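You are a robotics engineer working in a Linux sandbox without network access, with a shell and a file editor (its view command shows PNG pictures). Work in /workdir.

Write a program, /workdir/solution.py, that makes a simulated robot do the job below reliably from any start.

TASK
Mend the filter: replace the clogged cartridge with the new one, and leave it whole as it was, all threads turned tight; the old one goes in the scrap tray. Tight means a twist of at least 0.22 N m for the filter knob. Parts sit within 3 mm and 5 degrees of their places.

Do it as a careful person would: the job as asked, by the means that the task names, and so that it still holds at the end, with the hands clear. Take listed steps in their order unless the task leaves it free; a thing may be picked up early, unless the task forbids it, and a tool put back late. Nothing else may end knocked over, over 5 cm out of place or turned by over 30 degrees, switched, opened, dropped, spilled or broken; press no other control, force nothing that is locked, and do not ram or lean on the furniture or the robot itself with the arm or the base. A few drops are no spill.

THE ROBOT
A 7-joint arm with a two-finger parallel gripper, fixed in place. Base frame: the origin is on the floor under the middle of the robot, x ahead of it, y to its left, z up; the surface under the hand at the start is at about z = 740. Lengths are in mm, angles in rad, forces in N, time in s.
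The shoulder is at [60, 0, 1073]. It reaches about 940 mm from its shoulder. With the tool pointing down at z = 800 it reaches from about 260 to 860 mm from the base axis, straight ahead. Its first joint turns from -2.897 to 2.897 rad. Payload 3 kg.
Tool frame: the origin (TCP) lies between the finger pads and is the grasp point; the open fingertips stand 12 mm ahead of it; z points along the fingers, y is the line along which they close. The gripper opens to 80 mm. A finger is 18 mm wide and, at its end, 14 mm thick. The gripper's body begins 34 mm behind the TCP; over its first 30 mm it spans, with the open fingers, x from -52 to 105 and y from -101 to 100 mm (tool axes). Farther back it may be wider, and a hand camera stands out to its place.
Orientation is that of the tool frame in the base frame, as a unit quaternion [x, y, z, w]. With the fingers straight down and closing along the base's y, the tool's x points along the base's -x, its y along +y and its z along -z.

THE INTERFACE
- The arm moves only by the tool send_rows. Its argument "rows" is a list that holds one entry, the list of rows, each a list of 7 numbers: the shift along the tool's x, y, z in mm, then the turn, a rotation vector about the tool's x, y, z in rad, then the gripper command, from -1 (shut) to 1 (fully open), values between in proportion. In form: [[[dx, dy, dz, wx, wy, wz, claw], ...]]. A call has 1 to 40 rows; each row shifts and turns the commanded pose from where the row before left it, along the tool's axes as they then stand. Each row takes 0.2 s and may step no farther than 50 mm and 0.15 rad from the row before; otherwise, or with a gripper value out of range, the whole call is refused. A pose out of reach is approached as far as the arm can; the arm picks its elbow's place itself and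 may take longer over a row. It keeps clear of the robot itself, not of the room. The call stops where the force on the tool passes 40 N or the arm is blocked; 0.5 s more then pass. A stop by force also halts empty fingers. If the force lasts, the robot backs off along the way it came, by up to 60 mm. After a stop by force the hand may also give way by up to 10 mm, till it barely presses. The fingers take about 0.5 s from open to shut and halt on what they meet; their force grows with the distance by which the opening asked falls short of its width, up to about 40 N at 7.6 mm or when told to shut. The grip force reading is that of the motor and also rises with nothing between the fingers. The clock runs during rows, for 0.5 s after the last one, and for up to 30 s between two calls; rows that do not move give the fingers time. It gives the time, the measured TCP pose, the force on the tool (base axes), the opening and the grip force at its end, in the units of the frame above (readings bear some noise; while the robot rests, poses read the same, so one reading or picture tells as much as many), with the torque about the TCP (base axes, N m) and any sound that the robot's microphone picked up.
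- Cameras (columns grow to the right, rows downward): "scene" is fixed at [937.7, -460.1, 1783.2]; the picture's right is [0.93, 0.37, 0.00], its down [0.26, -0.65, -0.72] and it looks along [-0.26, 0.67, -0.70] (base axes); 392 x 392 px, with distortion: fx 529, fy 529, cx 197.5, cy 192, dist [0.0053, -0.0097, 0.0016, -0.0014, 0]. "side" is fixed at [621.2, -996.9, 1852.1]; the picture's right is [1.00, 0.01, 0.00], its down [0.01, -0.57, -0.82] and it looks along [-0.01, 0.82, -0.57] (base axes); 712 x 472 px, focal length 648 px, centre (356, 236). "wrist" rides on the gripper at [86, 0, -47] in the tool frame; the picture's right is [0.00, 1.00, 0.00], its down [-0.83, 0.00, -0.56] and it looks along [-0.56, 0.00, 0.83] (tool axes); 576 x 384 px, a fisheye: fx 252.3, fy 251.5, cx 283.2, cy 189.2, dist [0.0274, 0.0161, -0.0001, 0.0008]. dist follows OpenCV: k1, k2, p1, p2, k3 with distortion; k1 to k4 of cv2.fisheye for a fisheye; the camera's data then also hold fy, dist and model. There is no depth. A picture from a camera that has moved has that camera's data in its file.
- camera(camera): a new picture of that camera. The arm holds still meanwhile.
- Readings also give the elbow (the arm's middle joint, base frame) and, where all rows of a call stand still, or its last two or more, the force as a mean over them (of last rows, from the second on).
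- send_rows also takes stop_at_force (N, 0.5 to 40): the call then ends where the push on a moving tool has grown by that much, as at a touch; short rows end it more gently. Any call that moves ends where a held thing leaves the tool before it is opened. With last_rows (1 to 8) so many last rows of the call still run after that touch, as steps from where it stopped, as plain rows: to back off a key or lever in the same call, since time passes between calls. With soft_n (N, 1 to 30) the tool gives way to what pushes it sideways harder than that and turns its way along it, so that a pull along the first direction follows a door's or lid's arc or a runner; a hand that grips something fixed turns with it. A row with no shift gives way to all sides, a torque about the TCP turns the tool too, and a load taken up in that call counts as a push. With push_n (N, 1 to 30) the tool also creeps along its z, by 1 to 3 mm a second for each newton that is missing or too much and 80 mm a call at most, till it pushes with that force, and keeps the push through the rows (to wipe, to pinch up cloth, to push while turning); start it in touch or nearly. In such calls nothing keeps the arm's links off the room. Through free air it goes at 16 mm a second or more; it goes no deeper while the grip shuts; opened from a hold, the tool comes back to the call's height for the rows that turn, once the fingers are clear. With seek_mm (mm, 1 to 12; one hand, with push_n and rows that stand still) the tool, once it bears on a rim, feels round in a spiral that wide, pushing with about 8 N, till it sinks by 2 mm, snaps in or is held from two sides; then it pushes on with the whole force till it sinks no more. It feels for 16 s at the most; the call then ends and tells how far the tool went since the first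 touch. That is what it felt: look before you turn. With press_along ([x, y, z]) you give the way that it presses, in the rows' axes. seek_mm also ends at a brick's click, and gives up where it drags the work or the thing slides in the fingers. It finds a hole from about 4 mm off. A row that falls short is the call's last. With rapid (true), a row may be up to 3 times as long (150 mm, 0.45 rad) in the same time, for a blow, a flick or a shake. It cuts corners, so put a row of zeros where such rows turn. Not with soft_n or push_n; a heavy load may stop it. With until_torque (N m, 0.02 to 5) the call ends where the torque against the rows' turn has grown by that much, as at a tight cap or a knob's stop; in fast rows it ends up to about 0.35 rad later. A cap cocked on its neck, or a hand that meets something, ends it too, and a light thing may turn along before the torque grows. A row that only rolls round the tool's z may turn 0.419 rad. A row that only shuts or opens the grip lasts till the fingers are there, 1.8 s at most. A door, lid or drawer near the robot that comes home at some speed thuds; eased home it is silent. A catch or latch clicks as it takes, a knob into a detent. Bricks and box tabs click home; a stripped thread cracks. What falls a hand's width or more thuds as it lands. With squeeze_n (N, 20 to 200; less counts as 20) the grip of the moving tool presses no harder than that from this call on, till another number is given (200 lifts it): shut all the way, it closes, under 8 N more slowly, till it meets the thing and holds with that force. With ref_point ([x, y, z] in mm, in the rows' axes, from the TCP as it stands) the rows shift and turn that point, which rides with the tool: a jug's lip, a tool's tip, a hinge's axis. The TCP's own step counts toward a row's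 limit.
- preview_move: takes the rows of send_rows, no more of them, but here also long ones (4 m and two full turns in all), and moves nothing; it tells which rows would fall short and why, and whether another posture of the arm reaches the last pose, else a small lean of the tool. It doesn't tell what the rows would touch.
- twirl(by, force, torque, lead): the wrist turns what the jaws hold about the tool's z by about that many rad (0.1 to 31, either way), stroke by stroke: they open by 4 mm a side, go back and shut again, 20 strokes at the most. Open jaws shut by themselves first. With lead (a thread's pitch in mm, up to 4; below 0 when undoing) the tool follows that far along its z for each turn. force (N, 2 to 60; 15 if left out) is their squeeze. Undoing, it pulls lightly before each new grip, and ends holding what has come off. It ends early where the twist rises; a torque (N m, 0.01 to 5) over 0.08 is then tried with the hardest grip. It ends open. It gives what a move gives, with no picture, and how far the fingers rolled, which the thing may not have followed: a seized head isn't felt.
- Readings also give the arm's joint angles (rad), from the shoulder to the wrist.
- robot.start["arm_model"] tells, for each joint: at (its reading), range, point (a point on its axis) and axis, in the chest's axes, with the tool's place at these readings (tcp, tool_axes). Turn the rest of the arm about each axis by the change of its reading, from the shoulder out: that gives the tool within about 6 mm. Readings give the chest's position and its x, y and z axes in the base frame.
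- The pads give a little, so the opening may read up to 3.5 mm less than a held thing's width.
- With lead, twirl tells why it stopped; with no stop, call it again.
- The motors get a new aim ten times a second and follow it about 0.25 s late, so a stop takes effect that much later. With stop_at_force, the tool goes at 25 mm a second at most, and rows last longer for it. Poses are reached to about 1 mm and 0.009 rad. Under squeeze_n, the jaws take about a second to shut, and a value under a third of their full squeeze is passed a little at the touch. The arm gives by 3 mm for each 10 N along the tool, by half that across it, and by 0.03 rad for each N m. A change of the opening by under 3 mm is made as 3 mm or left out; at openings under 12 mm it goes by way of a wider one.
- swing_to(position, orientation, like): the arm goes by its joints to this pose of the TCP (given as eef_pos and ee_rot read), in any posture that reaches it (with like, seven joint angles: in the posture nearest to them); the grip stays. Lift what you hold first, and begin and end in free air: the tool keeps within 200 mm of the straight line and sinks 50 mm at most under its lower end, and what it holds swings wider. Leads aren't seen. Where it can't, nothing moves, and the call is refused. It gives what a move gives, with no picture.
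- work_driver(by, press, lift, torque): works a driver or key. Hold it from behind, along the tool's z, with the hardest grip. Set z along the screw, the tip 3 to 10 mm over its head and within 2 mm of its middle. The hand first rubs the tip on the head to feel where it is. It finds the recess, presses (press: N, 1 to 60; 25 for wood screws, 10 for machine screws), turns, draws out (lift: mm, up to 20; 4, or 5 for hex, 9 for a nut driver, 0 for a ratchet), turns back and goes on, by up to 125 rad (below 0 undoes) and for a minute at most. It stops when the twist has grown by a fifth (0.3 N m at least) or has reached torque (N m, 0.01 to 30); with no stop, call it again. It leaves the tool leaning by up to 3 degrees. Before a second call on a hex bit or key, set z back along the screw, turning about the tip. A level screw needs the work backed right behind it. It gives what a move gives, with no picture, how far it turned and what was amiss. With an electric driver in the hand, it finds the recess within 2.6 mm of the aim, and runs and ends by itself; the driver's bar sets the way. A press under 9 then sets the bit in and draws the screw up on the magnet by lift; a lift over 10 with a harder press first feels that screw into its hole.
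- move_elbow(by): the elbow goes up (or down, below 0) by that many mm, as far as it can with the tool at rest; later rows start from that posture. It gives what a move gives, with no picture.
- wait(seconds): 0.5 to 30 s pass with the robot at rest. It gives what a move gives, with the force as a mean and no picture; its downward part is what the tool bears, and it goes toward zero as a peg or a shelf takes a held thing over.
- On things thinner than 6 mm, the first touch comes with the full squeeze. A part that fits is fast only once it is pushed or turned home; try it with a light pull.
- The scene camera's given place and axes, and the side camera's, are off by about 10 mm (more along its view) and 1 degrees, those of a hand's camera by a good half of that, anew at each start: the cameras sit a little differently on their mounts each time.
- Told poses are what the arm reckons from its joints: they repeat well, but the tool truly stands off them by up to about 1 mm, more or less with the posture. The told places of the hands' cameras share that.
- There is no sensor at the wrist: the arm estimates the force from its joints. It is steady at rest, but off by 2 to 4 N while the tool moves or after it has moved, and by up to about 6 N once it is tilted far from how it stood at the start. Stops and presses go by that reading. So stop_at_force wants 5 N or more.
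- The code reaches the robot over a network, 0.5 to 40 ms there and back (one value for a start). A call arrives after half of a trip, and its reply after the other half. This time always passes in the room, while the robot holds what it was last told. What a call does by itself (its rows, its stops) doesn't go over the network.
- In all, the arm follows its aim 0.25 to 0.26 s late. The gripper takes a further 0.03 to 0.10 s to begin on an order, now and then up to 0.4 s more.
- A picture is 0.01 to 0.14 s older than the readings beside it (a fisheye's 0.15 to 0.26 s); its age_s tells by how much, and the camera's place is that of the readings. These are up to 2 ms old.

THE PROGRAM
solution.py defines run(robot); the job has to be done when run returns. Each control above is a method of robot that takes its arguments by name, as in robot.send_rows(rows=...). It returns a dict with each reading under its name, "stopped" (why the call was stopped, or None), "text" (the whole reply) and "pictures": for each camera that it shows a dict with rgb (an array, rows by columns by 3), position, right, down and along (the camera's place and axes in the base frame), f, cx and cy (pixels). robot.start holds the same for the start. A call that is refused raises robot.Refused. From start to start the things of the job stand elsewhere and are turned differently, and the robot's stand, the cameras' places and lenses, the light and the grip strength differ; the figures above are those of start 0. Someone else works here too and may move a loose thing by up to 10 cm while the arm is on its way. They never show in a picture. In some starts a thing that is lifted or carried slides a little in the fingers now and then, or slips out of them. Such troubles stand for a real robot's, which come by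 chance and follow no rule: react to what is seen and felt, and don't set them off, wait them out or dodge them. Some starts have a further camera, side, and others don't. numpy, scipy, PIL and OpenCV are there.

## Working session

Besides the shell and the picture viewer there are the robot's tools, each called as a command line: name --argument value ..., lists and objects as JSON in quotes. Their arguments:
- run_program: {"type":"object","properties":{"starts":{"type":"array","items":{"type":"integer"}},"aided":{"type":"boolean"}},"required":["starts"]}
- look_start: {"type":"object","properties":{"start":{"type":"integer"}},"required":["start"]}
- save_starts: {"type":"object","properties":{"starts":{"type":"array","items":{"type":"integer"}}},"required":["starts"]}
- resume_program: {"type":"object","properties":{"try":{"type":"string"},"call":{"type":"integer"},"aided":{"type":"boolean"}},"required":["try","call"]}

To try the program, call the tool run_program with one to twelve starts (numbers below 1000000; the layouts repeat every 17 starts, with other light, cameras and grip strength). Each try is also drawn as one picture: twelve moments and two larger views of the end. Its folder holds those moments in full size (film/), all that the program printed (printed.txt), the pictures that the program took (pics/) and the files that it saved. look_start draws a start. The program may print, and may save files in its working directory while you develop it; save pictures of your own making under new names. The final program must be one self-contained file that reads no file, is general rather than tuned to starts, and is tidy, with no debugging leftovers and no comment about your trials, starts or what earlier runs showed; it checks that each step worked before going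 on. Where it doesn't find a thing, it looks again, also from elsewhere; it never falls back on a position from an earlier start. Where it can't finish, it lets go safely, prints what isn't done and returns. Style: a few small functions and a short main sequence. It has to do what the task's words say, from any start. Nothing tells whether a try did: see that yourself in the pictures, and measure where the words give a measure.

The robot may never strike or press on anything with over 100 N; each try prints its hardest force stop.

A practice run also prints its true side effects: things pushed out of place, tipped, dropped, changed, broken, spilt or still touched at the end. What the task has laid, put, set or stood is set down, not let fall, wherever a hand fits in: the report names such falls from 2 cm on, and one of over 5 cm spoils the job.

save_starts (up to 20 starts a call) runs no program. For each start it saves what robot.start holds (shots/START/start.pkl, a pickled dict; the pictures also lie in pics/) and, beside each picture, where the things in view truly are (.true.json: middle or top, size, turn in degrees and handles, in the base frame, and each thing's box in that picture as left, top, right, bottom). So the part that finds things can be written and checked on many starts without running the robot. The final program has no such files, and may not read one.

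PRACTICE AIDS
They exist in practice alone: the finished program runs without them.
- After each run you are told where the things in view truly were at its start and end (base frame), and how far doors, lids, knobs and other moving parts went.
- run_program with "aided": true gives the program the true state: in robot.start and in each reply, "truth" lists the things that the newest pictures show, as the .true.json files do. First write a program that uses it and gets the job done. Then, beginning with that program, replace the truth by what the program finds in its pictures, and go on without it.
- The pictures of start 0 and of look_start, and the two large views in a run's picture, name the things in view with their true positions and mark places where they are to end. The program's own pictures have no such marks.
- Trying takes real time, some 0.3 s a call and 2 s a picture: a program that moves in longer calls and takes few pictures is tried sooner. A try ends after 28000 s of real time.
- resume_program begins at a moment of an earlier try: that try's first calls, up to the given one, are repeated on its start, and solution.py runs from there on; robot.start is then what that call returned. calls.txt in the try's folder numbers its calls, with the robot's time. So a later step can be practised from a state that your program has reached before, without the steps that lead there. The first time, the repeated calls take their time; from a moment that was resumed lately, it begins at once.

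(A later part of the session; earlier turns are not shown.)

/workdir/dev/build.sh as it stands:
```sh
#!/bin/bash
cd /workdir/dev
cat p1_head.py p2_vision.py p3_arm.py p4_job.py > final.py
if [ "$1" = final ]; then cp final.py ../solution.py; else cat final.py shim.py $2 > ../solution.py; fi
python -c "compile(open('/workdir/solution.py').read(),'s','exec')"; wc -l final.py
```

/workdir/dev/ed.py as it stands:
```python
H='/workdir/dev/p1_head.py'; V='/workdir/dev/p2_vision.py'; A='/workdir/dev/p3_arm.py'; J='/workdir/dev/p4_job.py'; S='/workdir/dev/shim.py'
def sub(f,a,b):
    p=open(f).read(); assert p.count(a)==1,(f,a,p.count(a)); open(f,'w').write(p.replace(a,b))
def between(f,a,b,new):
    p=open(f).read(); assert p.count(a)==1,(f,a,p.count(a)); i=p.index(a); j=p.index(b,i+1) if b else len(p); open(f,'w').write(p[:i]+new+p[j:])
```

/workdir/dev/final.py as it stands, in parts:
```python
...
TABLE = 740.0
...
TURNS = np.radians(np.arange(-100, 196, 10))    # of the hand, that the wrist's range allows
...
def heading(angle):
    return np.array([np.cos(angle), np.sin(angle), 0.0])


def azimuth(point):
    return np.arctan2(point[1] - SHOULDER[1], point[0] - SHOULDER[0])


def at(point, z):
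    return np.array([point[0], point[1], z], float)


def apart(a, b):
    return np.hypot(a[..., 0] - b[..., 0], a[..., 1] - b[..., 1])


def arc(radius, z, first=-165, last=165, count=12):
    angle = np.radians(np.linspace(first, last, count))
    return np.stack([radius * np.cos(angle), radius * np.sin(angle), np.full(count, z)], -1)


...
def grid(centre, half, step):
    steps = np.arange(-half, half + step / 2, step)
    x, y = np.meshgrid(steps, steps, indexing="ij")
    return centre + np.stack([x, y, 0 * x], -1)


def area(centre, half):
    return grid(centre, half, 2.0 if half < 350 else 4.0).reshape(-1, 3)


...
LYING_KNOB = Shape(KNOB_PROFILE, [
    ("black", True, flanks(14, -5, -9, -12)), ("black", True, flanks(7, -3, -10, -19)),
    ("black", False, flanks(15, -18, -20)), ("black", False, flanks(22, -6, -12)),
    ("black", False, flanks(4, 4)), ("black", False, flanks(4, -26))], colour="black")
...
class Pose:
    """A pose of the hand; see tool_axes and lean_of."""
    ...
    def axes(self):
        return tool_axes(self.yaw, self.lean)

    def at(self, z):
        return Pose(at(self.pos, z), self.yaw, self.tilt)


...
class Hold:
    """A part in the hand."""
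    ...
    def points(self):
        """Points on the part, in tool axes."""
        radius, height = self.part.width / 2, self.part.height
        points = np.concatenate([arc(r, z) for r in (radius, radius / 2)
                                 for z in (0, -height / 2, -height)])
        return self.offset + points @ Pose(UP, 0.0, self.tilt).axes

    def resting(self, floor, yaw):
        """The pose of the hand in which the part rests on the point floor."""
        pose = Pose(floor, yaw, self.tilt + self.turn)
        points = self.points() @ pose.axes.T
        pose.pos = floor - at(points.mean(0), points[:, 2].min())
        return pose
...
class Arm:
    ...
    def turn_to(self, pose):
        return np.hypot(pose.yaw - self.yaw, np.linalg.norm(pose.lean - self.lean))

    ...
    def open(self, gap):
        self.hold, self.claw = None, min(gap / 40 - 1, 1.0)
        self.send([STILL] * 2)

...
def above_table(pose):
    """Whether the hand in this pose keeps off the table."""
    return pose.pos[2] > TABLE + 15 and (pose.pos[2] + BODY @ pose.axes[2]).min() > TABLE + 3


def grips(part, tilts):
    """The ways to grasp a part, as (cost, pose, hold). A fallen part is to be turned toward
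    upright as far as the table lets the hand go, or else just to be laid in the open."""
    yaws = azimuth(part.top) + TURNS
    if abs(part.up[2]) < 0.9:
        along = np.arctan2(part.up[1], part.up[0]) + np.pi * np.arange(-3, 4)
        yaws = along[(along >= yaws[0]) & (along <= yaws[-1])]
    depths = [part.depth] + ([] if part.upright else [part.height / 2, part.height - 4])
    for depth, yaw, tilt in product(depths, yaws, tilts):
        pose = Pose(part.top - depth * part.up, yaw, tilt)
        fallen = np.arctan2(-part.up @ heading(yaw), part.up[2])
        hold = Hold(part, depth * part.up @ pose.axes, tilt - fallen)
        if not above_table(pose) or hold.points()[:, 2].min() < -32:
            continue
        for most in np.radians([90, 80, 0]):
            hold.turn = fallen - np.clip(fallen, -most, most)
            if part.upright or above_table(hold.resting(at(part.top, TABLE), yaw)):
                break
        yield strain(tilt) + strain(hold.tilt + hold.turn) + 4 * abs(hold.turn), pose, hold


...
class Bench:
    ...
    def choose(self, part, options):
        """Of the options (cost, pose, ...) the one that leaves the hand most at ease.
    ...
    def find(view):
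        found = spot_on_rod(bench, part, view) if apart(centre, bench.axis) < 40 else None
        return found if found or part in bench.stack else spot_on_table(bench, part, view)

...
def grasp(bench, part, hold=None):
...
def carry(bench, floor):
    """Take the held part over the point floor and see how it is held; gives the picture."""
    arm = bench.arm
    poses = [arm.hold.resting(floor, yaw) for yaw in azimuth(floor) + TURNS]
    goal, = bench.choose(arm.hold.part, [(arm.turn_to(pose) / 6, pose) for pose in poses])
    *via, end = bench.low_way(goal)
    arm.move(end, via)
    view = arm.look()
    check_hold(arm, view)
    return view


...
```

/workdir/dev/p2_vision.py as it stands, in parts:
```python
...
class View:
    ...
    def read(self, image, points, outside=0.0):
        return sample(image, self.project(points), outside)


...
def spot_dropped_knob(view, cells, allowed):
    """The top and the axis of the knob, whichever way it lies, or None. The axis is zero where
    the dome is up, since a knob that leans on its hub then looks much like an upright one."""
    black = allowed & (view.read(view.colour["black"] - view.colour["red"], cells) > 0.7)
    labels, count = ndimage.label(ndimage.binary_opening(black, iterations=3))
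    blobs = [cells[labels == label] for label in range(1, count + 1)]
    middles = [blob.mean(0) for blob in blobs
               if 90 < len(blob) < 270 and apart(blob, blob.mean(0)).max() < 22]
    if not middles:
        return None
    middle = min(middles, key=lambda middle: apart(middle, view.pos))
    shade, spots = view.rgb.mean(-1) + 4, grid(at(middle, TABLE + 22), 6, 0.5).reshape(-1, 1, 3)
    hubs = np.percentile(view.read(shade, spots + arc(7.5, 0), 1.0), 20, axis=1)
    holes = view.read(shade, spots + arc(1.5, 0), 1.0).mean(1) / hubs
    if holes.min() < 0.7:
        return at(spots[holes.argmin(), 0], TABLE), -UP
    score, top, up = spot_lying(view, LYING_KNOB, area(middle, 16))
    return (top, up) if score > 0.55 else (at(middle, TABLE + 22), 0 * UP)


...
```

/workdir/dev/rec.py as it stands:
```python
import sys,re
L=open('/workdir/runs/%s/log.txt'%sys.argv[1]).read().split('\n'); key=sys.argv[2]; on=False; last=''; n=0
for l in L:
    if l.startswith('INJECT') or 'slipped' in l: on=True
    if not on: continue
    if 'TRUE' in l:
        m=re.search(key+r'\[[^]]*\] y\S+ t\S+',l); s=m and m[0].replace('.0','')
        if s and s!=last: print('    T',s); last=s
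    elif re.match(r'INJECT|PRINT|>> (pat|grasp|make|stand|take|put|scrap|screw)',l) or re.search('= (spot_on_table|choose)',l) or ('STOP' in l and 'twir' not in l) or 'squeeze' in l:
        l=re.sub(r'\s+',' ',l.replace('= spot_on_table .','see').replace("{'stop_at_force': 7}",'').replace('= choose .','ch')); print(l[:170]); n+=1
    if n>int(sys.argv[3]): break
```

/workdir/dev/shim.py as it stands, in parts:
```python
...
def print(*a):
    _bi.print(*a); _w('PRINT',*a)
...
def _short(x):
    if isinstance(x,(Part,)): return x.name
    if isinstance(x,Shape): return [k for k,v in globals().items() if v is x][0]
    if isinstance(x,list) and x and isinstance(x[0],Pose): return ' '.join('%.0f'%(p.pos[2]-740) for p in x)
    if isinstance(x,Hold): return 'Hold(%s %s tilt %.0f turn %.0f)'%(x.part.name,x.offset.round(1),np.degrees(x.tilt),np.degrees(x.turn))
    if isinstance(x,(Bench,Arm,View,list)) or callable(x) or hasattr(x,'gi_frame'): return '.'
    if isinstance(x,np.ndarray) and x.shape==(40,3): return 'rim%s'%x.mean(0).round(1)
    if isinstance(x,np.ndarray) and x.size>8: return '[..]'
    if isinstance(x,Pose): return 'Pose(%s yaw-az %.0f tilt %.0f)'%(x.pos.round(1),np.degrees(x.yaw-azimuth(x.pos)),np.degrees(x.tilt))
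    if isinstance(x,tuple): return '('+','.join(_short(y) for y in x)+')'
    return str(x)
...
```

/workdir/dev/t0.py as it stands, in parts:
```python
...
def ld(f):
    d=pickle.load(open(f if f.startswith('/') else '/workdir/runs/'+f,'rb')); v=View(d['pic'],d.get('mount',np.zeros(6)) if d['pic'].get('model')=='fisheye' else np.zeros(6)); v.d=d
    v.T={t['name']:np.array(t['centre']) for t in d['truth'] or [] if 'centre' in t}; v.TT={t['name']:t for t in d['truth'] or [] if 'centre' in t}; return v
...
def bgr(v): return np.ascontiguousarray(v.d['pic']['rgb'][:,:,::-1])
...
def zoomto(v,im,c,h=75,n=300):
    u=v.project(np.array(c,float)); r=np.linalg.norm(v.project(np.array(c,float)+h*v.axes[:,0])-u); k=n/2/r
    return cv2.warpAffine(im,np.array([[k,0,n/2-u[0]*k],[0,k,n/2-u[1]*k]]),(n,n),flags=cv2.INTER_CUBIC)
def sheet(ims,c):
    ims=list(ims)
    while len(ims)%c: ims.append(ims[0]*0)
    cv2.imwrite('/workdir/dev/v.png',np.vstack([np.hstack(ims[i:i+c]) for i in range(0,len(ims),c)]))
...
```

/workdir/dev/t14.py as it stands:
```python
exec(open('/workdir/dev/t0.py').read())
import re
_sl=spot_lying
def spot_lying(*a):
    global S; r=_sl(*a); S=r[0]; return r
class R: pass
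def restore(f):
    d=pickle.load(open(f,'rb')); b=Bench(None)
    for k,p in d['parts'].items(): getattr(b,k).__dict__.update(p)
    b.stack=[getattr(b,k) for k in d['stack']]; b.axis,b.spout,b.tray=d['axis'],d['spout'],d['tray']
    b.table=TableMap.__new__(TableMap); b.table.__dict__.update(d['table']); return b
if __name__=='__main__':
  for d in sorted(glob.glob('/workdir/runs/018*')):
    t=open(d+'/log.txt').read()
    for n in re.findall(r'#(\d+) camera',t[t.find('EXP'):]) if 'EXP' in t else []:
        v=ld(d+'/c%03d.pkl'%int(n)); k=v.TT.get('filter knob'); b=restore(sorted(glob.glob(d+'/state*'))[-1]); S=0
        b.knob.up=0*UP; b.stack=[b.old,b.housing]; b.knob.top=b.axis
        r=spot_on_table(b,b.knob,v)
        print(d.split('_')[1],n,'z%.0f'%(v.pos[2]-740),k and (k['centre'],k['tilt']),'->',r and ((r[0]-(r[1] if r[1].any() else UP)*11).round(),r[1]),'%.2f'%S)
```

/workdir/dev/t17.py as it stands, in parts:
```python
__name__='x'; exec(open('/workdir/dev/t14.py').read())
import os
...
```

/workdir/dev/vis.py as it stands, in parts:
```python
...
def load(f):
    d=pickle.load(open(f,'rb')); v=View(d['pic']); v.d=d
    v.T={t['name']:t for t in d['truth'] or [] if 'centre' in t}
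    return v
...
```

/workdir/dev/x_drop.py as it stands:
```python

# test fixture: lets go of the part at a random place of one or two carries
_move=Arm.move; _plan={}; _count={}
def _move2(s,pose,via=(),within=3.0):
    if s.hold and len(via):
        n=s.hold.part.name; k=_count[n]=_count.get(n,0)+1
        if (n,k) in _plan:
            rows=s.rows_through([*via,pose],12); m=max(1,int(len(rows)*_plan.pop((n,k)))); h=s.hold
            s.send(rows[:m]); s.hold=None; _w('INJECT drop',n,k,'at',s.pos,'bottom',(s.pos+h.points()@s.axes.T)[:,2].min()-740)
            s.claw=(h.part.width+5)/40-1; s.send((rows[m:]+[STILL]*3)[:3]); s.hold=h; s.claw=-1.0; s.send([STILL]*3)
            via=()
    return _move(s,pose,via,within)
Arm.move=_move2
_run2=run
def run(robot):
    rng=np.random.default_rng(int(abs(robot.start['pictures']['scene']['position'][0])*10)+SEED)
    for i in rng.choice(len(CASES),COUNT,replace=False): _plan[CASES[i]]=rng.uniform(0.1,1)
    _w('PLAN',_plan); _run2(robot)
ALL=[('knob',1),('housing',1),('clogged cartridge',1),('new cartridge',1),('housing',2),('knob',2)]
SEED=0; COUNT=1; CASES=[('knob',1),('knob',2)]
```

```bash
cd /workdir/dev && cat > t18.py <<'EOF'
__name__='x'; exec(open('/workdir/dev/t14.py').read())
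ims=[]; seen=set()
for d in sorted(glob.glob('/workdir/runs/018*')+glob.glob('/workdir/runs/019*')):
    t=open(d+'/log.txt').read(); i=max(t.find('EXP'),t.find('INJECT'))
    for n in re.findall(r'#(\d+) camera',t[i:]):
        dd=pickle.load(open(d+'/c%03d.pkl'%int(n),'rb'))
        if not 905<dd['p'][2]<940 or dd['gap']<50: continue
        v=ld(d+'/c%03d.pkl'%int(n)); k=v.TT.get('filter knob')
        if not k or k['centre'][2]>765 or apart(v.pos,np.array(k['centre']))>100: continue
        key=(d,k['tilt']//10,k['yaw']//20)
        if key in seen: continue
        seen.add(key)
        middle=at(k['centre'],758.5)
        shade, spots = v.rgb.mean(-1) + 4, grid(at(middle, TABLE + 22), 6, 0.5).reshape(-1, 1, 3)
        ring=v.read(shade, spots + arc(7.5, 0), 1.0); hubs = np.percentile(ring, 20, axis=1)
        holes = v.read(shade, spots + arc(1.5, 0), 1.0).mean(1) / hubs; j=holes.argmin()
        s,top,up=spot_lying(v,LYING_KNOB,area(middle,16))
        print(len(ims),d[14:],n,k['tilt'],k['yaw'],'hole %.2f off %.1f ringmax/min %.1f lying %.2f'%(holes[j],apart(spots[j,0],middle),ring[j].max()/ring[j].min(),s),s and round(np.degrees(np.arctan2(up[1],up[0]))-90))
        a=zoomto(v,cv2.convertScaleAbs(bgr(v),alpha=1.8),middle,30,150); cv2.putText(a,'%d t%s'%(len(ims),k['tilt']),(2,14),0,0.5,(0,0,255)); ims.append(a)
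sheet(ims,9)
EOF
python t18.py
```

```text
0 018_start10 52 41 20.0 hole 0.91 off 7.8 ringmax/min 3.4 lying 0.72 -41
1 018_start12 52 180 -85.0 hole 0.10 off 1.0 ringmax/min 1.1 lying 0.28 -200
2 018_start2 68 0 -180.0 hole 0.91 off 6.5 ringmax/min 1.8 lying 0.16 -56
3 018_start26 68 180 -104.0 hole 0.12 off 0.7 ringmax/min 1.1 lying 0.29 -211
4 018_start4 51 41 176.0 hole 0.88 off 6.2 ringmax/min 1.4 lying 0.25 -18
5 018_start5 52 41 14.0 hole 0.87 off 6.7 ringmax/min 3.4 lying 0.10 -217
6 018_start5 69 180 -2.0 hole 0.11 off 1.1 ringmax/min 1.2 lying 0.22 1
7 018_start5 93 40 -114.0 hole 0.97 off 7.8 ringmax/min 1.4 lying 0.45 -101
8 018_start5 110 180 -127.0 hole 0.15 off 1.6 ringmax/min 1.1 lying 0.13 3
9 019_start1 70 90 35.0 hole 0.91 off 6.2 ringmax/min 3.0 lying 1.00 35
10 019_start1 230 90 6.0 hole 0.60 off 8.1 ringmax/min 3.1 lying 1.00 7
11 019_start1 249 90 -23.0 hole 0.85 off 5.1 ringmax/min 1.8 lying 1.00 -21
12 019_start1 269 0 -86.0 hole 0.96 off 8.5 ringmax/min 1.6 lying 0.20 -25
13 019_start2 170 0 14.0 hole 0.98 off 7.8 ringmax/min 1.7 lying 0.26 73
14 019_start27 70 90 -164.0 hole 0.89 off 8.5 ringmax/min 4.6 lying 0.74 1
15 019_start27 199 90 179.0 hole 0.83 off 8.5 ringmax/min 4.6 lying 0.82 -11
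16 019_start27 246 90 135.0 hole 0.82 off 6.5 ringmax/min 3.5 lying 0.97 -39
17 019_start27 265 0 153.0 hole 1.04 off 8.5 ringmax/min 2.3 lying 0.12 -33
18 019_start4 166 41 9.0 hole 0.88 off 8.5 ringmax/min 2.5 lying 0.22 -205
19 019_start5 110 90 -117.0 hole 0.59 off 5.2 ringmax/min 1.6 lying 0.95 -119
20 019_start5 214 0 -47.0 hole 0.95 off 7.2 ringmax/min 1.5 lying 0.25 -189
```

View /workdir/dev/v.png

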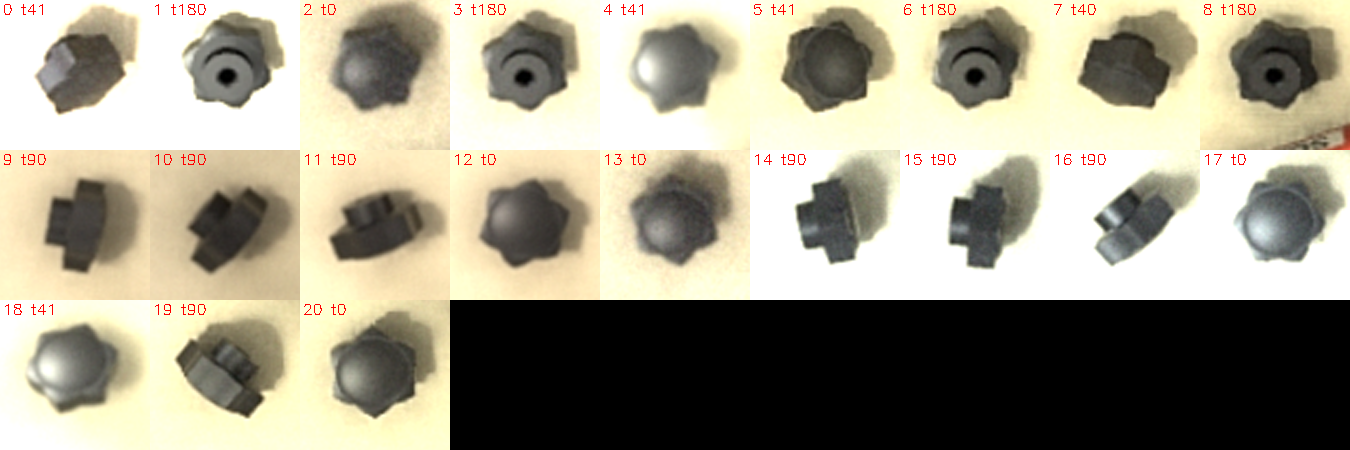

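```bash
cd /workdir/dev && cat > e6.py <<'EOF'
from ed import *
sub(V,'holes.min() < 0.7','holes.min() < 0.45')
between(A,'    depths = [part.depth] +','        for most in','''    depths = [part.depth] + ([] if part.upright else [part.height / 2, part.height - 12])
    for depth, yaw, tilt in product(depths, yaws, tilts):
        pose = Pose(part.top - depth * part.up, yaw, tilt)
        short = max(TABLE + 15.5 - pose.pos[2], 0) / np.cos(tilt)
        pose.pos -= short * pose.axes[:, 2]
        fallen = np.arctan2(-part.up @ heading(yaw), part.up[2])
        hold = Hold(part, (part.top - pose.pos) @ pose.axes, tilt - fallen)
        if short > 7 or not above_table(pose) or hold.points()[:, 2].min() < -32:
            continue
''')
sub(J,'''    """Take the held part over the point floor and see how it is held; gives the picture."""
    arm = bench.arm
    poses = [arm.hold.resting(floor, yaw) for yaw in azimuth(floor) + TURNS]
    goal, = bench.choose(arm.hold.part, [(arm.turn_to(pose) / 6, pose) for pose in poses])
''','''    """Take the held part over the point floor and see how it is held; gives the picture.
    A part that is to lie there points its top at the robot, which suits the next grasp."""
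    arm, hold = bench.arm, bench.arm.hold
    poses = [hold.resting(floor, yaw) for yaw in azimuth(floor) + TURNS]
    costs = [arm.turn_to(pose) / 6 - 2 * np.sin(hold.turn) * np.cos(pose.yaw - azimuth(floor))
             for pose in poses]
    goal, = bench.choose(hold.part, zip(costs, poses))
''')
sub(S,"hasattr(x,'gi_frame')","hasattr(x,'__next__')")
EOF
python e6.py; sed -i "s/^SEED=0; COUNT=1; CASES=.*/SEED=1; COUNT=2; CASES=ALL/" x_drop.py; ./build.sh dev x_drop.py
```

```text
1269 final.py
```

run_program --starts '[1,2,3,4,5,7,10,11,12,13,15,16]' --aided true

```text
start 1: the program ran to its end; ended at 771 s after 227 calls; force stops 0; side effects: none; picture: runs/020_start1/film.png
truly, at the start (base frame, mm): cartridge middle [588.0, 543.0, 789.0], turned 37.0 degrees; clear filter housing middle [385.0, 548.0, 818.0], turned -45.0 degrees; filter knob middle [385.0, 548.0, 883.0], turned -45.0 degrees; clogged cartridge middle [385.0, 548.0, 813.0], turned -45.0 degrees; scrap tray top [144.0, 606.0, 744.0], turned -21.0 degrees; scrap tray middle [144.0, 606.0, 752.0], turned -21.0 degrees
truly, at the end (base frame, mm): cartridge middle [386.0, 549.0, 813.0], turned 18.0 degrees; clear filter housing middle [385.0, 549.0, 818.0], turned -47.0 degrees; filter knob middle [385.0, 549.0, 883.0], turned -53.0 degrees; clogged cartridge middle [143.0, 611.0, 793.0], turned -41.0 degrees; scrap tray top [144.0, 606.0, 744.0], turned -21.0 degrees; filter base middle [392.0, 543.0, 813.0], turned -47.0 degrees; filter leaflet middle [643.0, 692.0, 873.0], turned -45.0 degrees; scrap tray middle [144.0, 606.0, 752.0], turned -21.0 degrees; torch canister middle [587.0, 332.0, 775.0], turned -45.0 degrees; syrup caddy leaflet middle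 [404.0, 934.0, 873.0], turned 135.0 degrees
Trying to take the knob off: the knob slipped out of the fingers
Trying to scrap the clogged cartridge: the clogged cartridge slipped out of the fingers
The filter has its new cartridge and is closed tight; the old one is in the tray.

start 2: the program ran to its end; ended at 861 s after 310 calls; force stops 17, the hardest at 66 N; side effects: wf base was pushed out of place; wf knob is still touched; picture: runs/020_start2/film.png
truly, at the start (base frame, mm): cartridge middle [648.0, -582.0, 789.0], turned 177.0 degrees; clear filter housing middle [610.0, -435.0, 818.0], turned -90.0 degrees; filter knob middle [610.0, -435.0, 883.0], turned -90.0 degrees; clogged cartridge middle [610.0, -435.0, 813.0], turned -90.0 degrees; scrap tray top [508.0, -151.0, 744.0], turned -74.0 degrees; scrap tray middle [508.0, -151.0, 752.0], turned -74.0 degrees
truly, at the end (base frame, mm): cartridge middle [273.0, -462.0, 813.0], turned 153.0 degrees; clear filter housing middle [272.0, -462.0, 818.0], turned -73.0 degrees; filter knob middle [272.0, -462.0, 889.0], turned 78.0 degrees; clogged cartridge middle [513.0, -147.0, 793.0], turned -90.0 degrees; scrap tray top [508.0, -151.0, 744.0], turned -74.0 degrees; filter base middle [270.0, -471.0, 813.0], turned -115.0 degrees; scrap tray middle [508.0, -151.0, 752.0], turned -74.0 degrees; torch canister middle [600.0, -730.0, 775.0], turned -90.0 degrees
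hort of a pose (stopped in row 5: the force on the tool passed its limit at 40 N (the readings are from after the stop); the commanded pose is now the measured one)
Trying to screw the knob on: the filter is not to be seen
Trying to screw the knob on: the arm fell short of a pose (stopped in row 16: the force on the tool passed its limit at 47 N (the readings are from after the stop); the commanded pose is now the measured one)
Trying to free the hand: the arm fell short of a pose (stopped in row 3: the force on the tool passed its limit at 51 N (the readings are from after the stop); the commanded pose is now the measured one)
Trying to free the hand: the arm fell short of a pose (stopped in row 3: the force on the tool passed its limit at 52 N (the readings are from after the stop); the commanded pose is now the measured one)
Trying to free the hand: the arm fell short of a pose (stopped in row 3: the force on the tool passed its limit at 46 N (the readings are from after the stop); the commanded pose is now the measured one)
Trying to free the hand: the arm fell short of a pose (stopped in row 3: the force on the tool passed its limit at 52 N (the readings are from after the stop); the commanded pose is now the measured one)
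Trying to free the hand: the arm fell short of a pose (stopped in row 3: the force on the tool passed its limit at 66 N (the readings are from after the stop); the commanded pose is now the measured one)
Trying to free the hand: the arm fell short of a pose (stopped in row 3: the force on the tool passed its limit at 60 N (the readings are from after the stop); the commanded pose is now the measured one)
Trying to free the hand: the arm fell short of a pose (stopped in row 3: the force on the tool passed its limit at 51 N (the readings are from after the stop); the commanded pose is now the measured one)
Trying to free the hand: the arm fell short of a pose (stopped in row 3: the force on the tool passed its limit at 56 N (the readings are from after the stop); the commanded pose is now the measured one)
Trying to free the hand: the arm fell short of a pose (stopped in row 3: the force on the tool passed its limit at 46 N (the readings are from after the stop); the commanded pose is now the measured one)
Trying to free the hand: the arm fell short of a pose (stopped in row 3: the force on the tool passed its limit at 57 N (the readings are from after the stop); the commanded pose is now the measured one)
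Not done: screw the knob on

start 3: the program ran to its end; ended at 462 s after 153 calls; force stops 0; side effects: none; picture: runs/020_start3/film.png
truly, at the start (base frame, mm): cartridge middle [902.0, 17.0, 789.0], turned -39.0 degrees; clear filter housing middle [774.0, 159.0, 818.0], turned -45.0 degrees; filter knob middle [774.0, 159.0, 883.0], turned -45.0 degrees; clogged cartridge middle [774.0, 159.0, 813.0], turned -45.0 degrees; scrap tray top [586.0, 429.0, 744.0], turned -77.0 degrees; scrap tray middle [586.0, 429.0, 752.0], turned -77.0 degrees
truly, at the end (base frame, mm): cartridge middle [898.0, 81.0, 761.0], turned -124.0 degrees; clear filter housing middle [619.0, 84.0, 794.0], turned -49.0 degrees; filter knob middle [722.0, -5.0, 751.0], turned -122.0 degrees; clogged cartridge middle [589.0, 433.0, 793.0], turned -38.0 degrees; scrap tray top [586.0, 429.0, 744.0], turned -77.0 degrees; filter base middle [782.0, 154.0, 813.0], turned -45.0 degrees; torch canister middle [976.0, -57.0, 775.0], turned -45.0 degrees; filter leaflet middle [1032.0, 303.0, 873.0], turned -45.0 degrees; torch basket middle [1036.0, -124.0, 775.0], turned -45.0 degrees; bamboo stem middle [1075.0, -198.0, 785.0], turned -45.0 degrees; rattan collar middle [1124.0, -142.0, 748.0], turned -45.0 degrees
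Trying to fit the new cartridge: the new cartridge slipped out of the fingers
Trying to fit the new cartridge: there is no room for the hand with the new cartridge
Trying to fit the new cartridge: there is no room for the hand with the new cartridge
Trying to fit the new cartridge: there is no room for the hand with the new cartridge
Trying to fit the new cartridge: there is no room for the hand with the new cartridge
Trying to fit the new cartridge: there is no room for the hand with the new cartridge
Trying to fit the new cartridge: there is no room for the hand with the new cartridge
Trying to fit the new cartridge: there is no room for the hand with the new cartridge
Trying to fit the new cartridge: there is no room for the hand with the new cartridge
Trying to fit the new cartridge: there is no room for the hand with the new cartridge
Not done: fit the new cartridge, put the housing on, screw the knob on

start 4: the program ran to its end; ended at 1073 s after 332 calls; force stops 0; side effects: none; picture: runs/020_start4/film.png
truly, at the start (base frame, mm): cartridge middle [861.0, 263.0, 789.0], turned -105.0 degrees; clear filter housing middle [704.0, 301.0, 818.0], turned -45.0 degrees; filter knob middle [704.0, 301.0, 883.0], turned -45.0 degrees; clogged cartridge middle [704.0, 301.0, 813.0], turned -45.0 degrees; scrap tray top [478.0, 460.0, 744.0], turned -65.0 degrees
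truly, at the end (base frame, mm): cartridge middle [703.0, 300.0, 813.0], turned -110.0 degrees; clear filter housing middle [703.0, 301.0, 818.0], turned -44.0 degrees; filter knob middle [703.0, 300.0, 883.0], turned 96.0 degrees; clogged cartridge middle [478.0, 470.0, 793.0], turned 99.0 degrees; scrap tray top [477.0, 462.0, 744.0], turned -65.0 degrees; filter base middle [711.0, 295.0, 813.0], turned -46.0 degrees; filter leaflet middle [961.0, 445.0, 873.0], turned -45.0 degrees; torch canister middle [906.0, 87.0, 775.0], turned -46.0 degrees; scrap tray middle [477.0, 462.0, 752.0], turned -65.0 degrees; syrup caddy leaflet middle [722.0, 687.0, 873.0], turned 135.0 degrees
Trying to scrap the clogged cartridge: the clogged cartridge slipped out of the fingers
Trying to screw the knob on: the knob slipped out of the fingers
The filter has its new cartridge and is closed tight; the old one is in the tray.

start 5: the program ran to its end; ended at 813 s after 231 calls; force stops 0; side effects: none; picture: runs/020_start5/film.png
truly, at the start (base frame, mm): cartridge middle [817.0, 85.0, 789.0], turned -148.0 degrees; clear filter housing middle [739.0, 265.0, 818.0], turned -45.0 degrees; filter knob middle [739.0, 265.0, 883.0], turned -45.0 degrees; clogged cartridge middle [739.0, 265.0, 813.0], turned -45.0 degrees; scrap tray top [491.0, 385.0, 744.0], turned -29.0 degrees
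truly, at the end (base frame, mm): cartridge middle [739.0, 266.0, 813.0], turned -145.0 degrees; clear filter housing middle [738.0, 266.0, 818.0], turned -47.0 degrees; filter knob middle [739.0, 266.0, 883.0], turned -79.0 degrees; clogged cartridge middle [489.0, 391.0, 793.0], turned -44.0 degrees; scrap tray top [491.0, 385.0, 744.0], turned -29.0 degrees; filter base middle [746.0, 261.0, 813.0], turned -47.0 degrees; filter leaflet middle [996.0, 409.0, 873.0], turned -45.0 degrees; scrap tray middle [491.0, 385.0, 752.0], turned -29.0 degrees; torch canister middle [940.0, 49.0, 775.0], turned -45.0 degrees; syrup caddy leaflet middle [758.0, 651.0, 873.0], turned 135.0 degrees
Trying to scrap the clogged cartridge: the clogged cartridge slipped out of the fingers
Trying to screw the knob on: the knob slipped out of the fingers
The filter has its new cartridge and is closed tight; the old one is in the tray.

start 7: the program ran to its end; ended at 921 s after 287 calls; force stops 0; side effects: none; picture: runs/020_start7/film.png
truly, at the start (base frame, mm): cartridge middle [782.0, 172.0, 789.0], turned -85.0 degrees; clear filter housing middle [704.0, 300.0, 818.0], turned -45.0 degrees; filter knob middle [704.0, 300.0, 883.0], turned -45.0 degrees; clogged cartridge middle [704.0, 300.0, 813.0], turned -45.0 degrees; scrap tray top [555.0, 544.0, 744.0], turned -35.0 degrees
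truly, at the end (base frame, mm): cartridge middle [703.0, 302.0, 813.0], turned -89.0 degrees; clear filter housing middle [702.0, 302.0, 818.0], turned -85.0 degrees; filter knob middle [702.0, 301.0, 883.0], turned 167.0 degrees; clogged cartridge middle [554.0, 549.0, 793.0], turned -43.0 degrees; scrap tray top [555.0, 544.0, 744.0], turned -35.0 degrees; filter base middle [710.0, 295.0, 813.0], turned -50.0 degrees; filter leaflet middle [961.0, 444.0, 873.0], turned -45.0 degrees; torch canister middle [905.0, 85.0, 775.0], turned -45.0 degrees; scrap tray middle [555.0, 544.0, 752.0], turned -35.0 degrees; syrup caddy leaflet middle [722.0, 687.0, 873.0], turned 135.0 degrees
Trying to take the knob off: the knob slipped out of the fingers
Trying to put the housing on: the housing slipped out of the fingers
The filter has its new cartridge and is closed tight; the old one is in the tray.

start 10: the program ran to its end; ended at 732 s after 194 calls; force stops 0; side effects: none; picture: runs/020_start10/film.png
truly, at the start (base frame, mm): cartridge middle [866.0, 98.0, 789.0], turned -3.0 degrees; clear filter housing middle [704.0, 230.0, 818.0], turned -45.0 degrees; filter knob middle [704.0, 230.0, 883.0], turned -45.0 degrees; clogged cartridge middle [704.0, 230.0, 813.0], turned -45.0 degrees; scrap tray top [579.0, 479.0, 744.0], turned -72.0 degrees
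truly, at the end (base frame, mm): cartridge middle [704.0, 230.0, 813.0], turned -11.0 degrees; clear filter housing middle [704.0, 230.0, 818.0], turned -25.0 degrees; filter knob middle [703.0, 230.0, 883.0], turned -134.0 degrees; clogged cartridge middle [582.0, 484.0, 793.0], turned -21.0 degrees; scrap tray top [579.0, 479.0, 744.0], turned -72.0 degrees; filter base middle [711.0, 225.0, 813.0], turned -45.0 degrees; filter leaflet middle [961.0, 374.0, 873.0], turned -45.0 degrees; torch canister middle [905.0, 14.0, 775.0], turned -45.0 degrees; scrap tray middle [579.0, 479.0, 752.0], turned -72.0 degrees; syrup caddy leaflet middle [722.0, 616.0, 873.0], turned 135.0 degrees
Trying to take the housing off: the housing slipped out of the fingers
Trying to scrap the clogged cartridge: the clogged cartridge slipped out of the fingers
The filter has its new cartridge and is closed tight; the old one is in the tray.

start 11: the program ran to its end; ended at 365 s after 133 calls; force stops 0; side effects: none; picture: runs/020_start11/film.png
truly, at the start (base frame, mm): cartridge middle [663.0, 149.0, 789.0], turned 57.0 degrees; clear filter housing middle [633.0, 300.0, 818.0], turned -45.0 degrees; filter knob middle [633.0, 300.0, 883.0], turned -45.0 degrees; clogged cartridge middle [633.0, 300.0, 813.0], turned -45.0 degrees; scrap tray top [509.0, 506.0, 744.0], turned -38.0 degrees
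truly, at the end (base frame, mm): cartridge middle [663.0, 149.0, 789.0], turned 57.0 degrees; clear filter housing middle [633.0, 300.0, 818.0], turned -45.0 degrees; filter knob middle [481.0, 207.0, 751.0], turned 165.0 degrees; clogged cartridge middle [633.0, 300.0, 813.0], turned -45.0 degrees; scrap tray top [509.0, 506.0, 744.0], turned -38.0 degrees; filter base middle [641.0, 295.0, 813.0], turned -45.0 degrees; scrap tray middle [509.0, 506.0, 752.0], turned -38.0 degrees; torch canister middle [834.0, 85.0, 775.0], turned -45.0 degrees
Trying to take the knob off: the knob did not come to rest where it should
Trying to take the knob off: the knob did not come to rest where it should
Trying to take the knob off: the knob did not come to rest where it should
Trying to take the knob off: the knob did not come to rest where it should
Trying to take the knob off: the knob did not come to rest where it should
Trying to take the knob off: the knob did not come to rest where it should
Trying to take the knob off: the knob did not come to rest where it should
Trying to take the knob off: the knob did not come to rest where it should
Trying to take the knob off: the knob did not come to rest where it should
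Trying to take the knob off: the knob did not come to rest where it should
Trying to free the hand: the knob did not come to rest where it should
Trying to free the hand: the knob did not come to rest where it should
Trying to free the hand: the knob did not come to rest where it should
Trying to free the hand: the knob did not come to rest where it should
Trying to free the hand: the knob did not come to rest where it should
Trying to free the hand: the knob did not come to rest where it should
Not done: take the knob off, take the housing off, scrap the clogged cartridge, fit the new cartridge, put the housing on, screw the knob on

start 12: the program ran to its end; ended at 932 s after 292 calls; force stops 0; side effects: none; picture: runs/020_start12/film.png
truly, at the start (base frame, mm): cartridge middle [654.0, 269.0, 789.0], turned -110.0 degrees; clear filter housing middle [527.0, 407.0, 818.0], turned -45.0 degrees; filter knob middle [527.0, 407.0, 883.0], turned -45.0 degrees; clogged cartridge middle [527.0, 407.0, 813.0], turned -45.0 degrees; scrap tray top [299.0, 520.0, 744.0], turned -31.0 degrees; scrap tray middle [299.0, 520.0, 752.0], turned -31.0 degrees; filter base middle [534.0, 401.0, 813.0], turned -45.0 degrees
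truly, at the end (base frame, mm): cartridge middle [528.0, 405.0, 813.0], turned -105.0 degrees; clear filter housing middle [527.0, 405.0, 818.0], turned -15.0 degrees; filter knob middle [527.0, 405.0, 883.0], turned 171.0 degrees; clogged cartridge middle [303.0, 522.0, 793.0], turned -40.0 degrees; scrap tray top [299.0, 520.0, 744.0], turned -31.0 degrees; filter base middle [535.0, 400.0, 813.0], turned -47.0 degrees; filter leaflet middle [784.0, 551.0, 873.0], turned -45.0 degrees; scrap tray middle [299.0, 520.0, 752.0], turned -31.0 degrees; torch canister middle [728.0, 191.0, 775.0], turned -45.0 degrees; syrup caddy leaflet middle [545.0, 793.0, 873.0], turned 135.0 degrees
Trying to take the housing off: the housing slipped out of the fingers
Trying to take the housing off: the arm fell short of a pose (out of reach)
Trying to screw the knob on: the knob slipped out of the fingers
The filter has its new cartridge and is closed tight; the old one is in the tray.

start 13: the program ran to its end; ended at 1264 s after 491 calls; force stops 0; side effects: none; picture: runs/020_start13/film.png
truly, at the start (base frame, mm): cartridge middle [745.0, 26.0, 789.0], turned 167.0 degrees; clear filter housing middle [739.0, 265.0, 818.0], turned -45.0 degrees; filter knob middle [739.0, 265.0, 883.0], turned -45.0 degrees; clogged cartridge middle [739.0, 265.0, 813.0], turned -45.0 degrees; scrap tray top [500.0, 340.0, 744.0], turned -38.0 degrees; scrap tray middle [500.0, 340.0, 752.0], turned -38.0 degrees
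truly, at the end (base frame, mm): cartridge middle [738.0, 266.0, 813.0], turned 164.0 degrees; clear filter housing middle [739.0, 266.0, 818.0], turned -132.0 degrees; filter knob middle [787.0, 478.0, 753.0], turned -95.0 degrees; clogged cartridge middle [504.0, 343.0, 793.0], turned -38.0 degrees; scrap tray top [500.0, 340.0, 744.0], turned -38.0 degrees; filter base middle [746.0, 260.0, 813.0], turned -44.0 degrees; syrup caddy leaflet middle [758.0, 651.0, 873.0], turned 135.0 degrees; scrap tray middle [500.0, 340.0, 752.0], turned -38.0 degrees; filter leaflet middle [996.0, 409.0, 873.0], turned -45.0 degrees
Trying to take the knob off: the knob slipped out of the fingers
Trying to put the housing on: the housing slipped out of the fingers
Trying to screw the knob on: the knob does not stay in view
Trying to screw the knob on: the knob does not stay in view
Trying to screw the knob on: the knob does not stay in view
Trying to screw the knob on: the knob is not on the rod
Trying to screw the knob on: there is no room for the hand with the knob
Trying to screw the knob on: there is no room for the hand with the knob
Trying to screw the knob on: there is no room for the hand with the knob
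Trying to screw the knob on: there is no room for the hand with the knob
Trying to screw the knob on: there is no room for the hand with the knob
Trying to screw the knob on: there is no room for the hand with the knob
Not done: screw the knob on

start 15: the program ran to its end; ended at 1034 s after 347 calls; force stops 0; side effects: none; picture: runs/020_start15/film.png
truly, at the start (base frame, mm): cartridge middle [870.0, 131.0, 789.0], turned 92.0 degrees; clear filter housing middle [774.0, 230.0, 818.0], turned -45.0 degrees; filter knob middle [774.0, 230.0, 883.0], turned -45.0 degrees; clogged cartridge middle [774.0, 230.0, 813.0], turned -45.0 degrees; scrap tray top [556.0, 360.0, 744.0], turned -51.0 degrees
truly, at the end (base frame, mm): cartridge middle [775.0, 230.0, 813.0], turned 56.0 degrees; clear filter housing middle [775.0, 231.0, 818.0], turned 154.0 degrees; filter knob middle [775.0, 231.0, 883.0], turned -70.0 degrees; clogged cartridge middle [560.0, 364.0, 793.0], turned -37.0 degrees; scrap tray top [556.0, 360.0, 744.0], turned -51.0 degrees; filter base middle [782.0, 226.0, 813.0], turned -46.0 degrees; filter leaflet middle [1032.0, 374.0, 873.0], turned -45.0 degrees; scrap tray middle [556.0, 360.0, 752.0], turned -51.0 degrees; torch canister middle [976.0, 14.0, 775.0], turned -45.0 degrees; syrup caddy leaflet middle [793.0, 616.0, 873.0], turned 135.0 degrees
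Trying to fit the new cartridge: the new cartridge slipped out of the fingers
Trying to put the housing on: the housing is not to be seen
Trying to put the housing on: the housing slipped out of the fingers
The filter has its new cartridge and is closed tight; the old one is in the tray.

start 16: the program ran to its end; ended at 821 s after 243 calls; force stops 0; side effects: none; picture: runs/020_start16/film.png
truly, at the start (base frame, mm): cartridge middle [807.0, 124.0, 789.0], turned 22.0 degrees; clear filter housing middle [739.0, 265.0, 818.0], turned -45.0 degrees; filter knob middle [739.0, 265.0, 883.0], turned -45.0 degrees; clogged cartridge middle [739.0, 265.0, 813.0], turned -45.0 degrees; scrap tray top [496.0, 425.0, 744.0], turned -19.0 degrees; scrap tray middle [496.0, 425.0, 752.0], turned -19.0 degrees; filter base middle [747.0, 260.0, 813.0], turned -45.0 degrees
truly, at the end (base frame, mm): cartridge middle [738.0, 267.0, 813.0], turned 17.0 degrees; clear filter housing middle [737.0, 267.0, 818.0], turned -31.0 degrees; filter knob middle [737.0, 267.0, 883.0], turned -3.0 degrees; clogged cartridge middle [500.0, 429.0, 793.0], turned -43.0 degrees; scrap tray top [496.0, 425.0, 744.0], turned -19.0 degrees; filter base middle [744.0, 261.0, 813.0], turned -52.0 degrees; filter leaflet middle [996.0, 409.0, 873.0], turned -45.0 degrees; torch canister middle [940.0, 49.0, 775.0], turned -45.0 degrees; scrap tray middle [496.0, 425.0, 752.0], turned -19.0 degrees; syrup caddy leaflet middle [758.0, 651.0, 873.0], turned 135.0 degrees
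Trying to take the knob off: the knob slipped out of the fingers
Trying to put the housing on: the housing slipped out of the fingers
The filter has its new cartridge and is closed tight; the old one is in the tray.
```

```bash
cd /workdir/runs && sed -n '/>> unscrew/,$p' 020_start11/log.txt | head -42 | cut -c1-230; echo ------; grep -n -m3 "passed its limit" 020_start2/log.txt | cut -c1-200; grep PLAN 020_start2/log.txt; cd ../dev; python rec.py 020_start2 K 40
```

```text
>> unscrew .
  #32 send 2r [0. 0. 0.] c0.48  t64.5 [632.5, 300.0, 1008.7] F [-1.3, -1.4, 0.2] Tz -0.02 gap 59.0  
   = choose . knob . -> (Pose([633.8 300.1 888. ] yaw-az 0 tilt 0),Hold(knob [-0. -0. -6.] tilt 0 turn 0)) 
  #33 send 13r [-1.4 -0.7 64.7] c0.48 {'stop_at_force': 7} t67.6 [634.5, 300.0, 943.2] F [-1.7, 0.3, 0.8] Tz -0.03 gap 59.0  
  #34 send 4r [ 0.5  0.4 -0.8] c0.48  t68.9 [633.9, 300.2, 944.3] F [0.4, -1.0, 0.0] Tz -0.03 gap 59.0  
  #35 camera wrist
     TRUE N[663.0, 149.0, 789.0] y57.0 t0 H[633.0, 300.0, 818.0] y-45.0 t0 K[633.0, 300.0, 883.0] y-45.0 t0 O[633.0, 300.0, 813.0] y-45.0 t0 T[509.0, 506.0, 752.0] y-38.0 t0
   = spot_on_rod . knob . -> ([633.38 299.88 894.  ],[0. 0. 1.]) 
  #36 send 4r [ 0.7 -0.1 21.3] c0.48  t70.3 [633.2, 299.8, 923.4] F [-0.5, -0.6, -0.4] Tz 0.09 gap 59.0  
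  #37 send 12r [-0.2  0.  35.4] c0.48 {'stop_at_force': 7} t73.2 [633.0, 299.7, 888.0] F [-0.8, -0.1, 0.8] Tz 0.1 gap 59.0  
  #38 twir {'force': 30, 'by': -25, 'lead': -1.0} t141.4 [633.4, 299.7, 890.0] F [-0.5, -0.5, -0.3] Tz 0.03 gap 54.7  fingers rolled: -16.406 | strokes: 6
  #39 twir {'force': 30, 'by': -25, 'lead': -1.0} t203.5 [633.4, 299.4, 892.0] F [-0.1, -0.3, 0.6] Tz -0.03 gap 54.7  fingers rolled: -12.566 | strokes: 5
  #40 twir {'force': 30, 'by': -25, 'lead': -1.0} t248.9 [633.6, 298.9, 897.9] F [-1.4, -0.2, -0.8] Tz -0.04 gap 35.8 STOP it has come off its thread and is still held fingers rolled: -9.425 | strokes: 4
>> grasp . knob
  #41 send 2r [0. 0. 0.] c-1.00 {'squeeze_n': 30} t249.8 [633.6, 298.9, 897.8] F [-1.4, -0.2, -0.8] Tz -0.03 gap 35.6  
>> park .
   = free_spot . knob -> [485.43 211.95 740.  ] 
   = choose . knob . -> (Pose([485.4 211.9 755.9] yaw-az 180 tilt -0)) 
   = low_way . Pose([485.4 211.9 755.9] yaw-az 180 tilt -0) -> 177 177 177 177 163 163 127 116 111 111 97 97 78 31 
  #42 send 31r [-155.4  -51.2  107.6] c-1.00  t256.6 [489.2, 214.7, 789.3] F [-0.7, -1.8, -0.1] Tz -0.08 gap 35.6  
INJECT drop knob 1 at [489.2 214.7 789.3] bottom 33.285146604913734
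  #43 send 3r [-5.4  0.3 18.6] c0.05  t257.8 [484.7, 211.5, 771.0] F [-1.5, -1.4, 0.8] Tz 0.03 gap 41.8  
  #44 send 3r [0. 0. 0.] c-1.00  t259.3 [485.1, 211.7, 771.0] F [-0.2, -0.4, 0.8] Tz -0.05 gap 35.3  
  #45 send 4r [ 0.4 -0.1  0.1] c-1.00  t260.6 [485.1, 211.8, 771.0] F [-0.3, -0.3, 0.8] Tz -0.04 gap 35.3  
  #46 camera wrist
     TRUE N[663.0, 149.0, 789.0] y57.0 t0 H[633.0, 300.0, 818.0] y-45.0 t0 K[490.0, 215.0, 751.0] y-45.0 t0 O[633.0, 300.0, 813.0] y-45.0 t0 T[509.0, 506.0, 752.0] y-38.0 t0
   = check_hold . . -> None offset [ 0.03 -0.   -6.1 ] tilt -0.3
>> stand . [485.43 211.95 740.  ]
  #47 send 4r [0.4 0.  0. ] c-1.00  t261.9 [486.4, 212.3, 771.0] F [-1.0, -0.2, 0.3] Tz 0.0 gap 35.3  
  #48 send 11r [-1.1 -0.1 30.1] c-1.00 {'stop_at_force': 7} t263.0 [486.4, 212.5, 770.2] F [-1.3, -0.2, 1.0] Tz 0.05 gap 35.3 STOP stopped in row 3: touch 
  #49 send 10r [-1.2  0.1 29.3] c-1.00 {'stop_at_force': 7} t264.0 [486.4, 212.5, 770.1] F [-1.4, -0.9, 2.1] Tz -0.01 gap 35.3 STOP stopped in row 3: touch 
PRINT Trying to take the knob off: the knob did not come to rest where it should
>> free_hand .
>> park .
   = free_spot . knob -> [485.43 211.95 740.  ] 
   = choose . knob . -> (Pose([485.4 211.9 755.9] yaw-az 180 tilt -0)) 
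   = low_way . Pose([485.4 211.9 755.9] yaw-az 180 tilt -0) -> 31 31 
  #50 send 5r [-1.1  0.1 -0.8] c-1.00  t265.6 [485.3, 212.0, 771.2] F [0.2, -0.4, 0.1] Tz 0.07 gap 35.3  
  #51 camera wrist
     TRUE N[663.0, 149.0, 789.0] y57.0 t0 H[633.0, 300.0, 818.0] y-45.0 t0 K[490.0, 215.0, 752.0] y-46.0 t1 O[633.0, 300.0, 813.0] y-45.0 t0 T[509.0, 506.0, 752.0] y-38.0 t0
   = check_hold . . -> None offset [ 0.03 -0.   -6.1 ] tilt -0.3
>> stand . [485.43 211.95 740.  ]
------
414:  #229 send 40r [-63.4 128.1 275.7] c-1.00  t675.9 [295.2, -462.9, 895.6] F [0.5, -0.6, -1.1] Tz -0.03 gap 36.4 STOP stopped in row 21: the force on the tool passed its limit at 45 N (the readings
415:PRINT Trying to screw the knob on: the arm fell short of a pose (stopped in row 21: the force on the tool passed its limit at 45 N (the readings are from after the stop); the commanded pose is now
421:  #230 send 24r [-43.5  90.4  74.5] c-1.00  t677.6 [296.4, -464.0, 887.3] F [0.7, -1.4, -0.9] Tz 0.02 gap 36.4 STOP stopped in row 6: the force on the tool passed its limit at 40 N (the readings a
PLAN {('knob', 1): 0.41269605393472597, ('housing', 1): 0.7140584705874343}
INJECT drop knob 1 at [ 539.7 -435. 893.7] bottom 137.84323894148235
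PRINT Trying to take the knob off: the knob slipped out of the fingers
>> take_off . knob
    T K[313, -477, 754] y-164 t40
 see knob . -> ([ 304.8 -464.98 758.5 ],[-0.82 0.57 0. ]) 
 see knob . -> ([ 310.46 -473.07 762. ],[0. 0. 0.]) 
>> pat . knob
 ch knob . -> (Pose([ 310.5 -473.1 756. ] yaw-az 60 tilt -25),Hold(knob [ 2.5 0. -5.4] tilt -25 turn 0)) 
 #51 send 2r [0. 0. 0.] c-1.00 {'squeeze_n': 30} t265.9 [332.5, -506.6, 929.8] F [1.3, -1.6, 0.9] Tz 0.01 gap 0.0 
 #56 send 20r [-16.7 -0.7 35.3] c-1.00 t284.6 [315.0, -473.9, 787.1] F [1.9, -2.6, 0.2] Tz -0.05 gap 0.0 STOP stopped in row 17: touch 
 #57 send 7r [-6. 0.7 11.8] c-1.00 t286.6 [315.4, -471.8, 777.0] F [1.2, -3.1, 2.3] Tz -0.06 gap 0.0 STOP stopped in row 7: touch 
 #58 send 2r [-1.5 -1.5 2.7] c-1.00 t287.9 [316.0, -473.8, 776.9] F [1.6, -1.7, 0.7] Tz 0.05 gap 0.0 STOP stopped in row 2: touch 
    T K[311, -474, 751] y-175 t0
 see knob . -> ([ 309.86 -472.4 762. ],[0. 0. 1.]) 
>> take_off . housing
 ch housing . -> (Pose([ 609. -435.7 864. ] yaw-az 0 tilt 0),Hold(housing [-0. 0. -8.] tilt 0 turn 0)) 
>> grasp . housing
 #70 send 2r [0. 0. 0.] c-1.00 {'squeeze_n': 30} t310.9 [609.4, -435.7, 864.2] F [1.1, -1.2, 0.6] Tz -0.04 gap 57.2 
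 ch housing . -> (Pose([ 461.3 -522.8 840.2] yaw-az 10 tilt 0)) 
INJECT drop housing 1 at [ 535.2 -478.9 890.8] bottom 50.52749589047369
PRINT Trying to take the housing off: the housing slipped out of the fingers
>> take_off . housing
 see housing . -> ([ 419.29 -569.56 769. ],[-0.79 -0.62 0. ]) 
 see housing . -> ([ 418.45 -569.47 769. ],[-0.79 -0.61 0. ]) 
 ch housing . -> (Pose([ 424.8 -564.6 769. ] yaw-az 95 tilt 25),Hold(housing [ 7.3 -0. -3.4] tilt -65 turn 0)) 
>> grasp . housing Hold(housing [ 7.3 -0. -3.4] tilt -65 turn 0)
 #91 send 2r [0. 0. 0.] c-1.00 {'squeeze_n': 30} t361.1 [424.9, -564.5, 768.0] F [1.0, -0.2, 1.3] Tz -0.1 gap 57.2 
 ch housing . -> (Pose([ 461.5 -539. 840. ] yaw-az 130 tilt -65)) 
>> stand . [ 461.47 -538.98 740. ]
 #95 send 11r [-30.5 0.4 12.4] c-1.00 t369.9 [461.0, -541.1, 840.2] F [1.5, 1.4, 1.7] Tz 0.32 gap 57.2 STOP stopped in row 8: touch 
 see housing . -> ([ 461.35 -546.62 848. ],[0. 0. 1.]) 
>> scrap . clogged cartridge
 ch clogged cartridge . -> (Pose([ 609.3 -434.8 856. ] yaw-az 0 tilt 0),Hold(clogged cartridge [-0. 0. -6.] tilt 0 turn 0)) 
>> grasp . clogged cartridge
 #114 send 2r [0. 0. 0.] c-1.00 {'squeeze_n': 30} t405.2 [609.1, -435.3, 856.4] F [1.5, -2.0, 1.6] Tz 0.11 gap 43.9 
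 ch clogged cartridge . -> (Pose([ 508.3 -145.5 857.4] yaw-az -20 tilt 0)) 
>> stand . [ 511.41 -147.01 744. ]
 #119 send 18r [ 1.3 0.2 51.7] c-1.00 t425.0 [511.8, -146.8, 836.4] F [1.5, -1.5, 1.1] Tz -0.01 gap 43.9 STOP stopped in row 14: touch 
>> put_on . new cartridge
 see new cartridge . -> ([ 646.55 -581.54 838. ],[0. 0. 1.]) 
 ch new cartridge . -> (Pose([ 646.5 -581.5 832. ] yaw-az -10 tilt 15),Hold(new cartridge [-1.6 -0. -5.8] tilt 15 turn 0)) 
 see new cartridge . -> ([ 647.83 -582.22 838. ],[0. 0. 1.]) 
>> grasp . new cartridge
```

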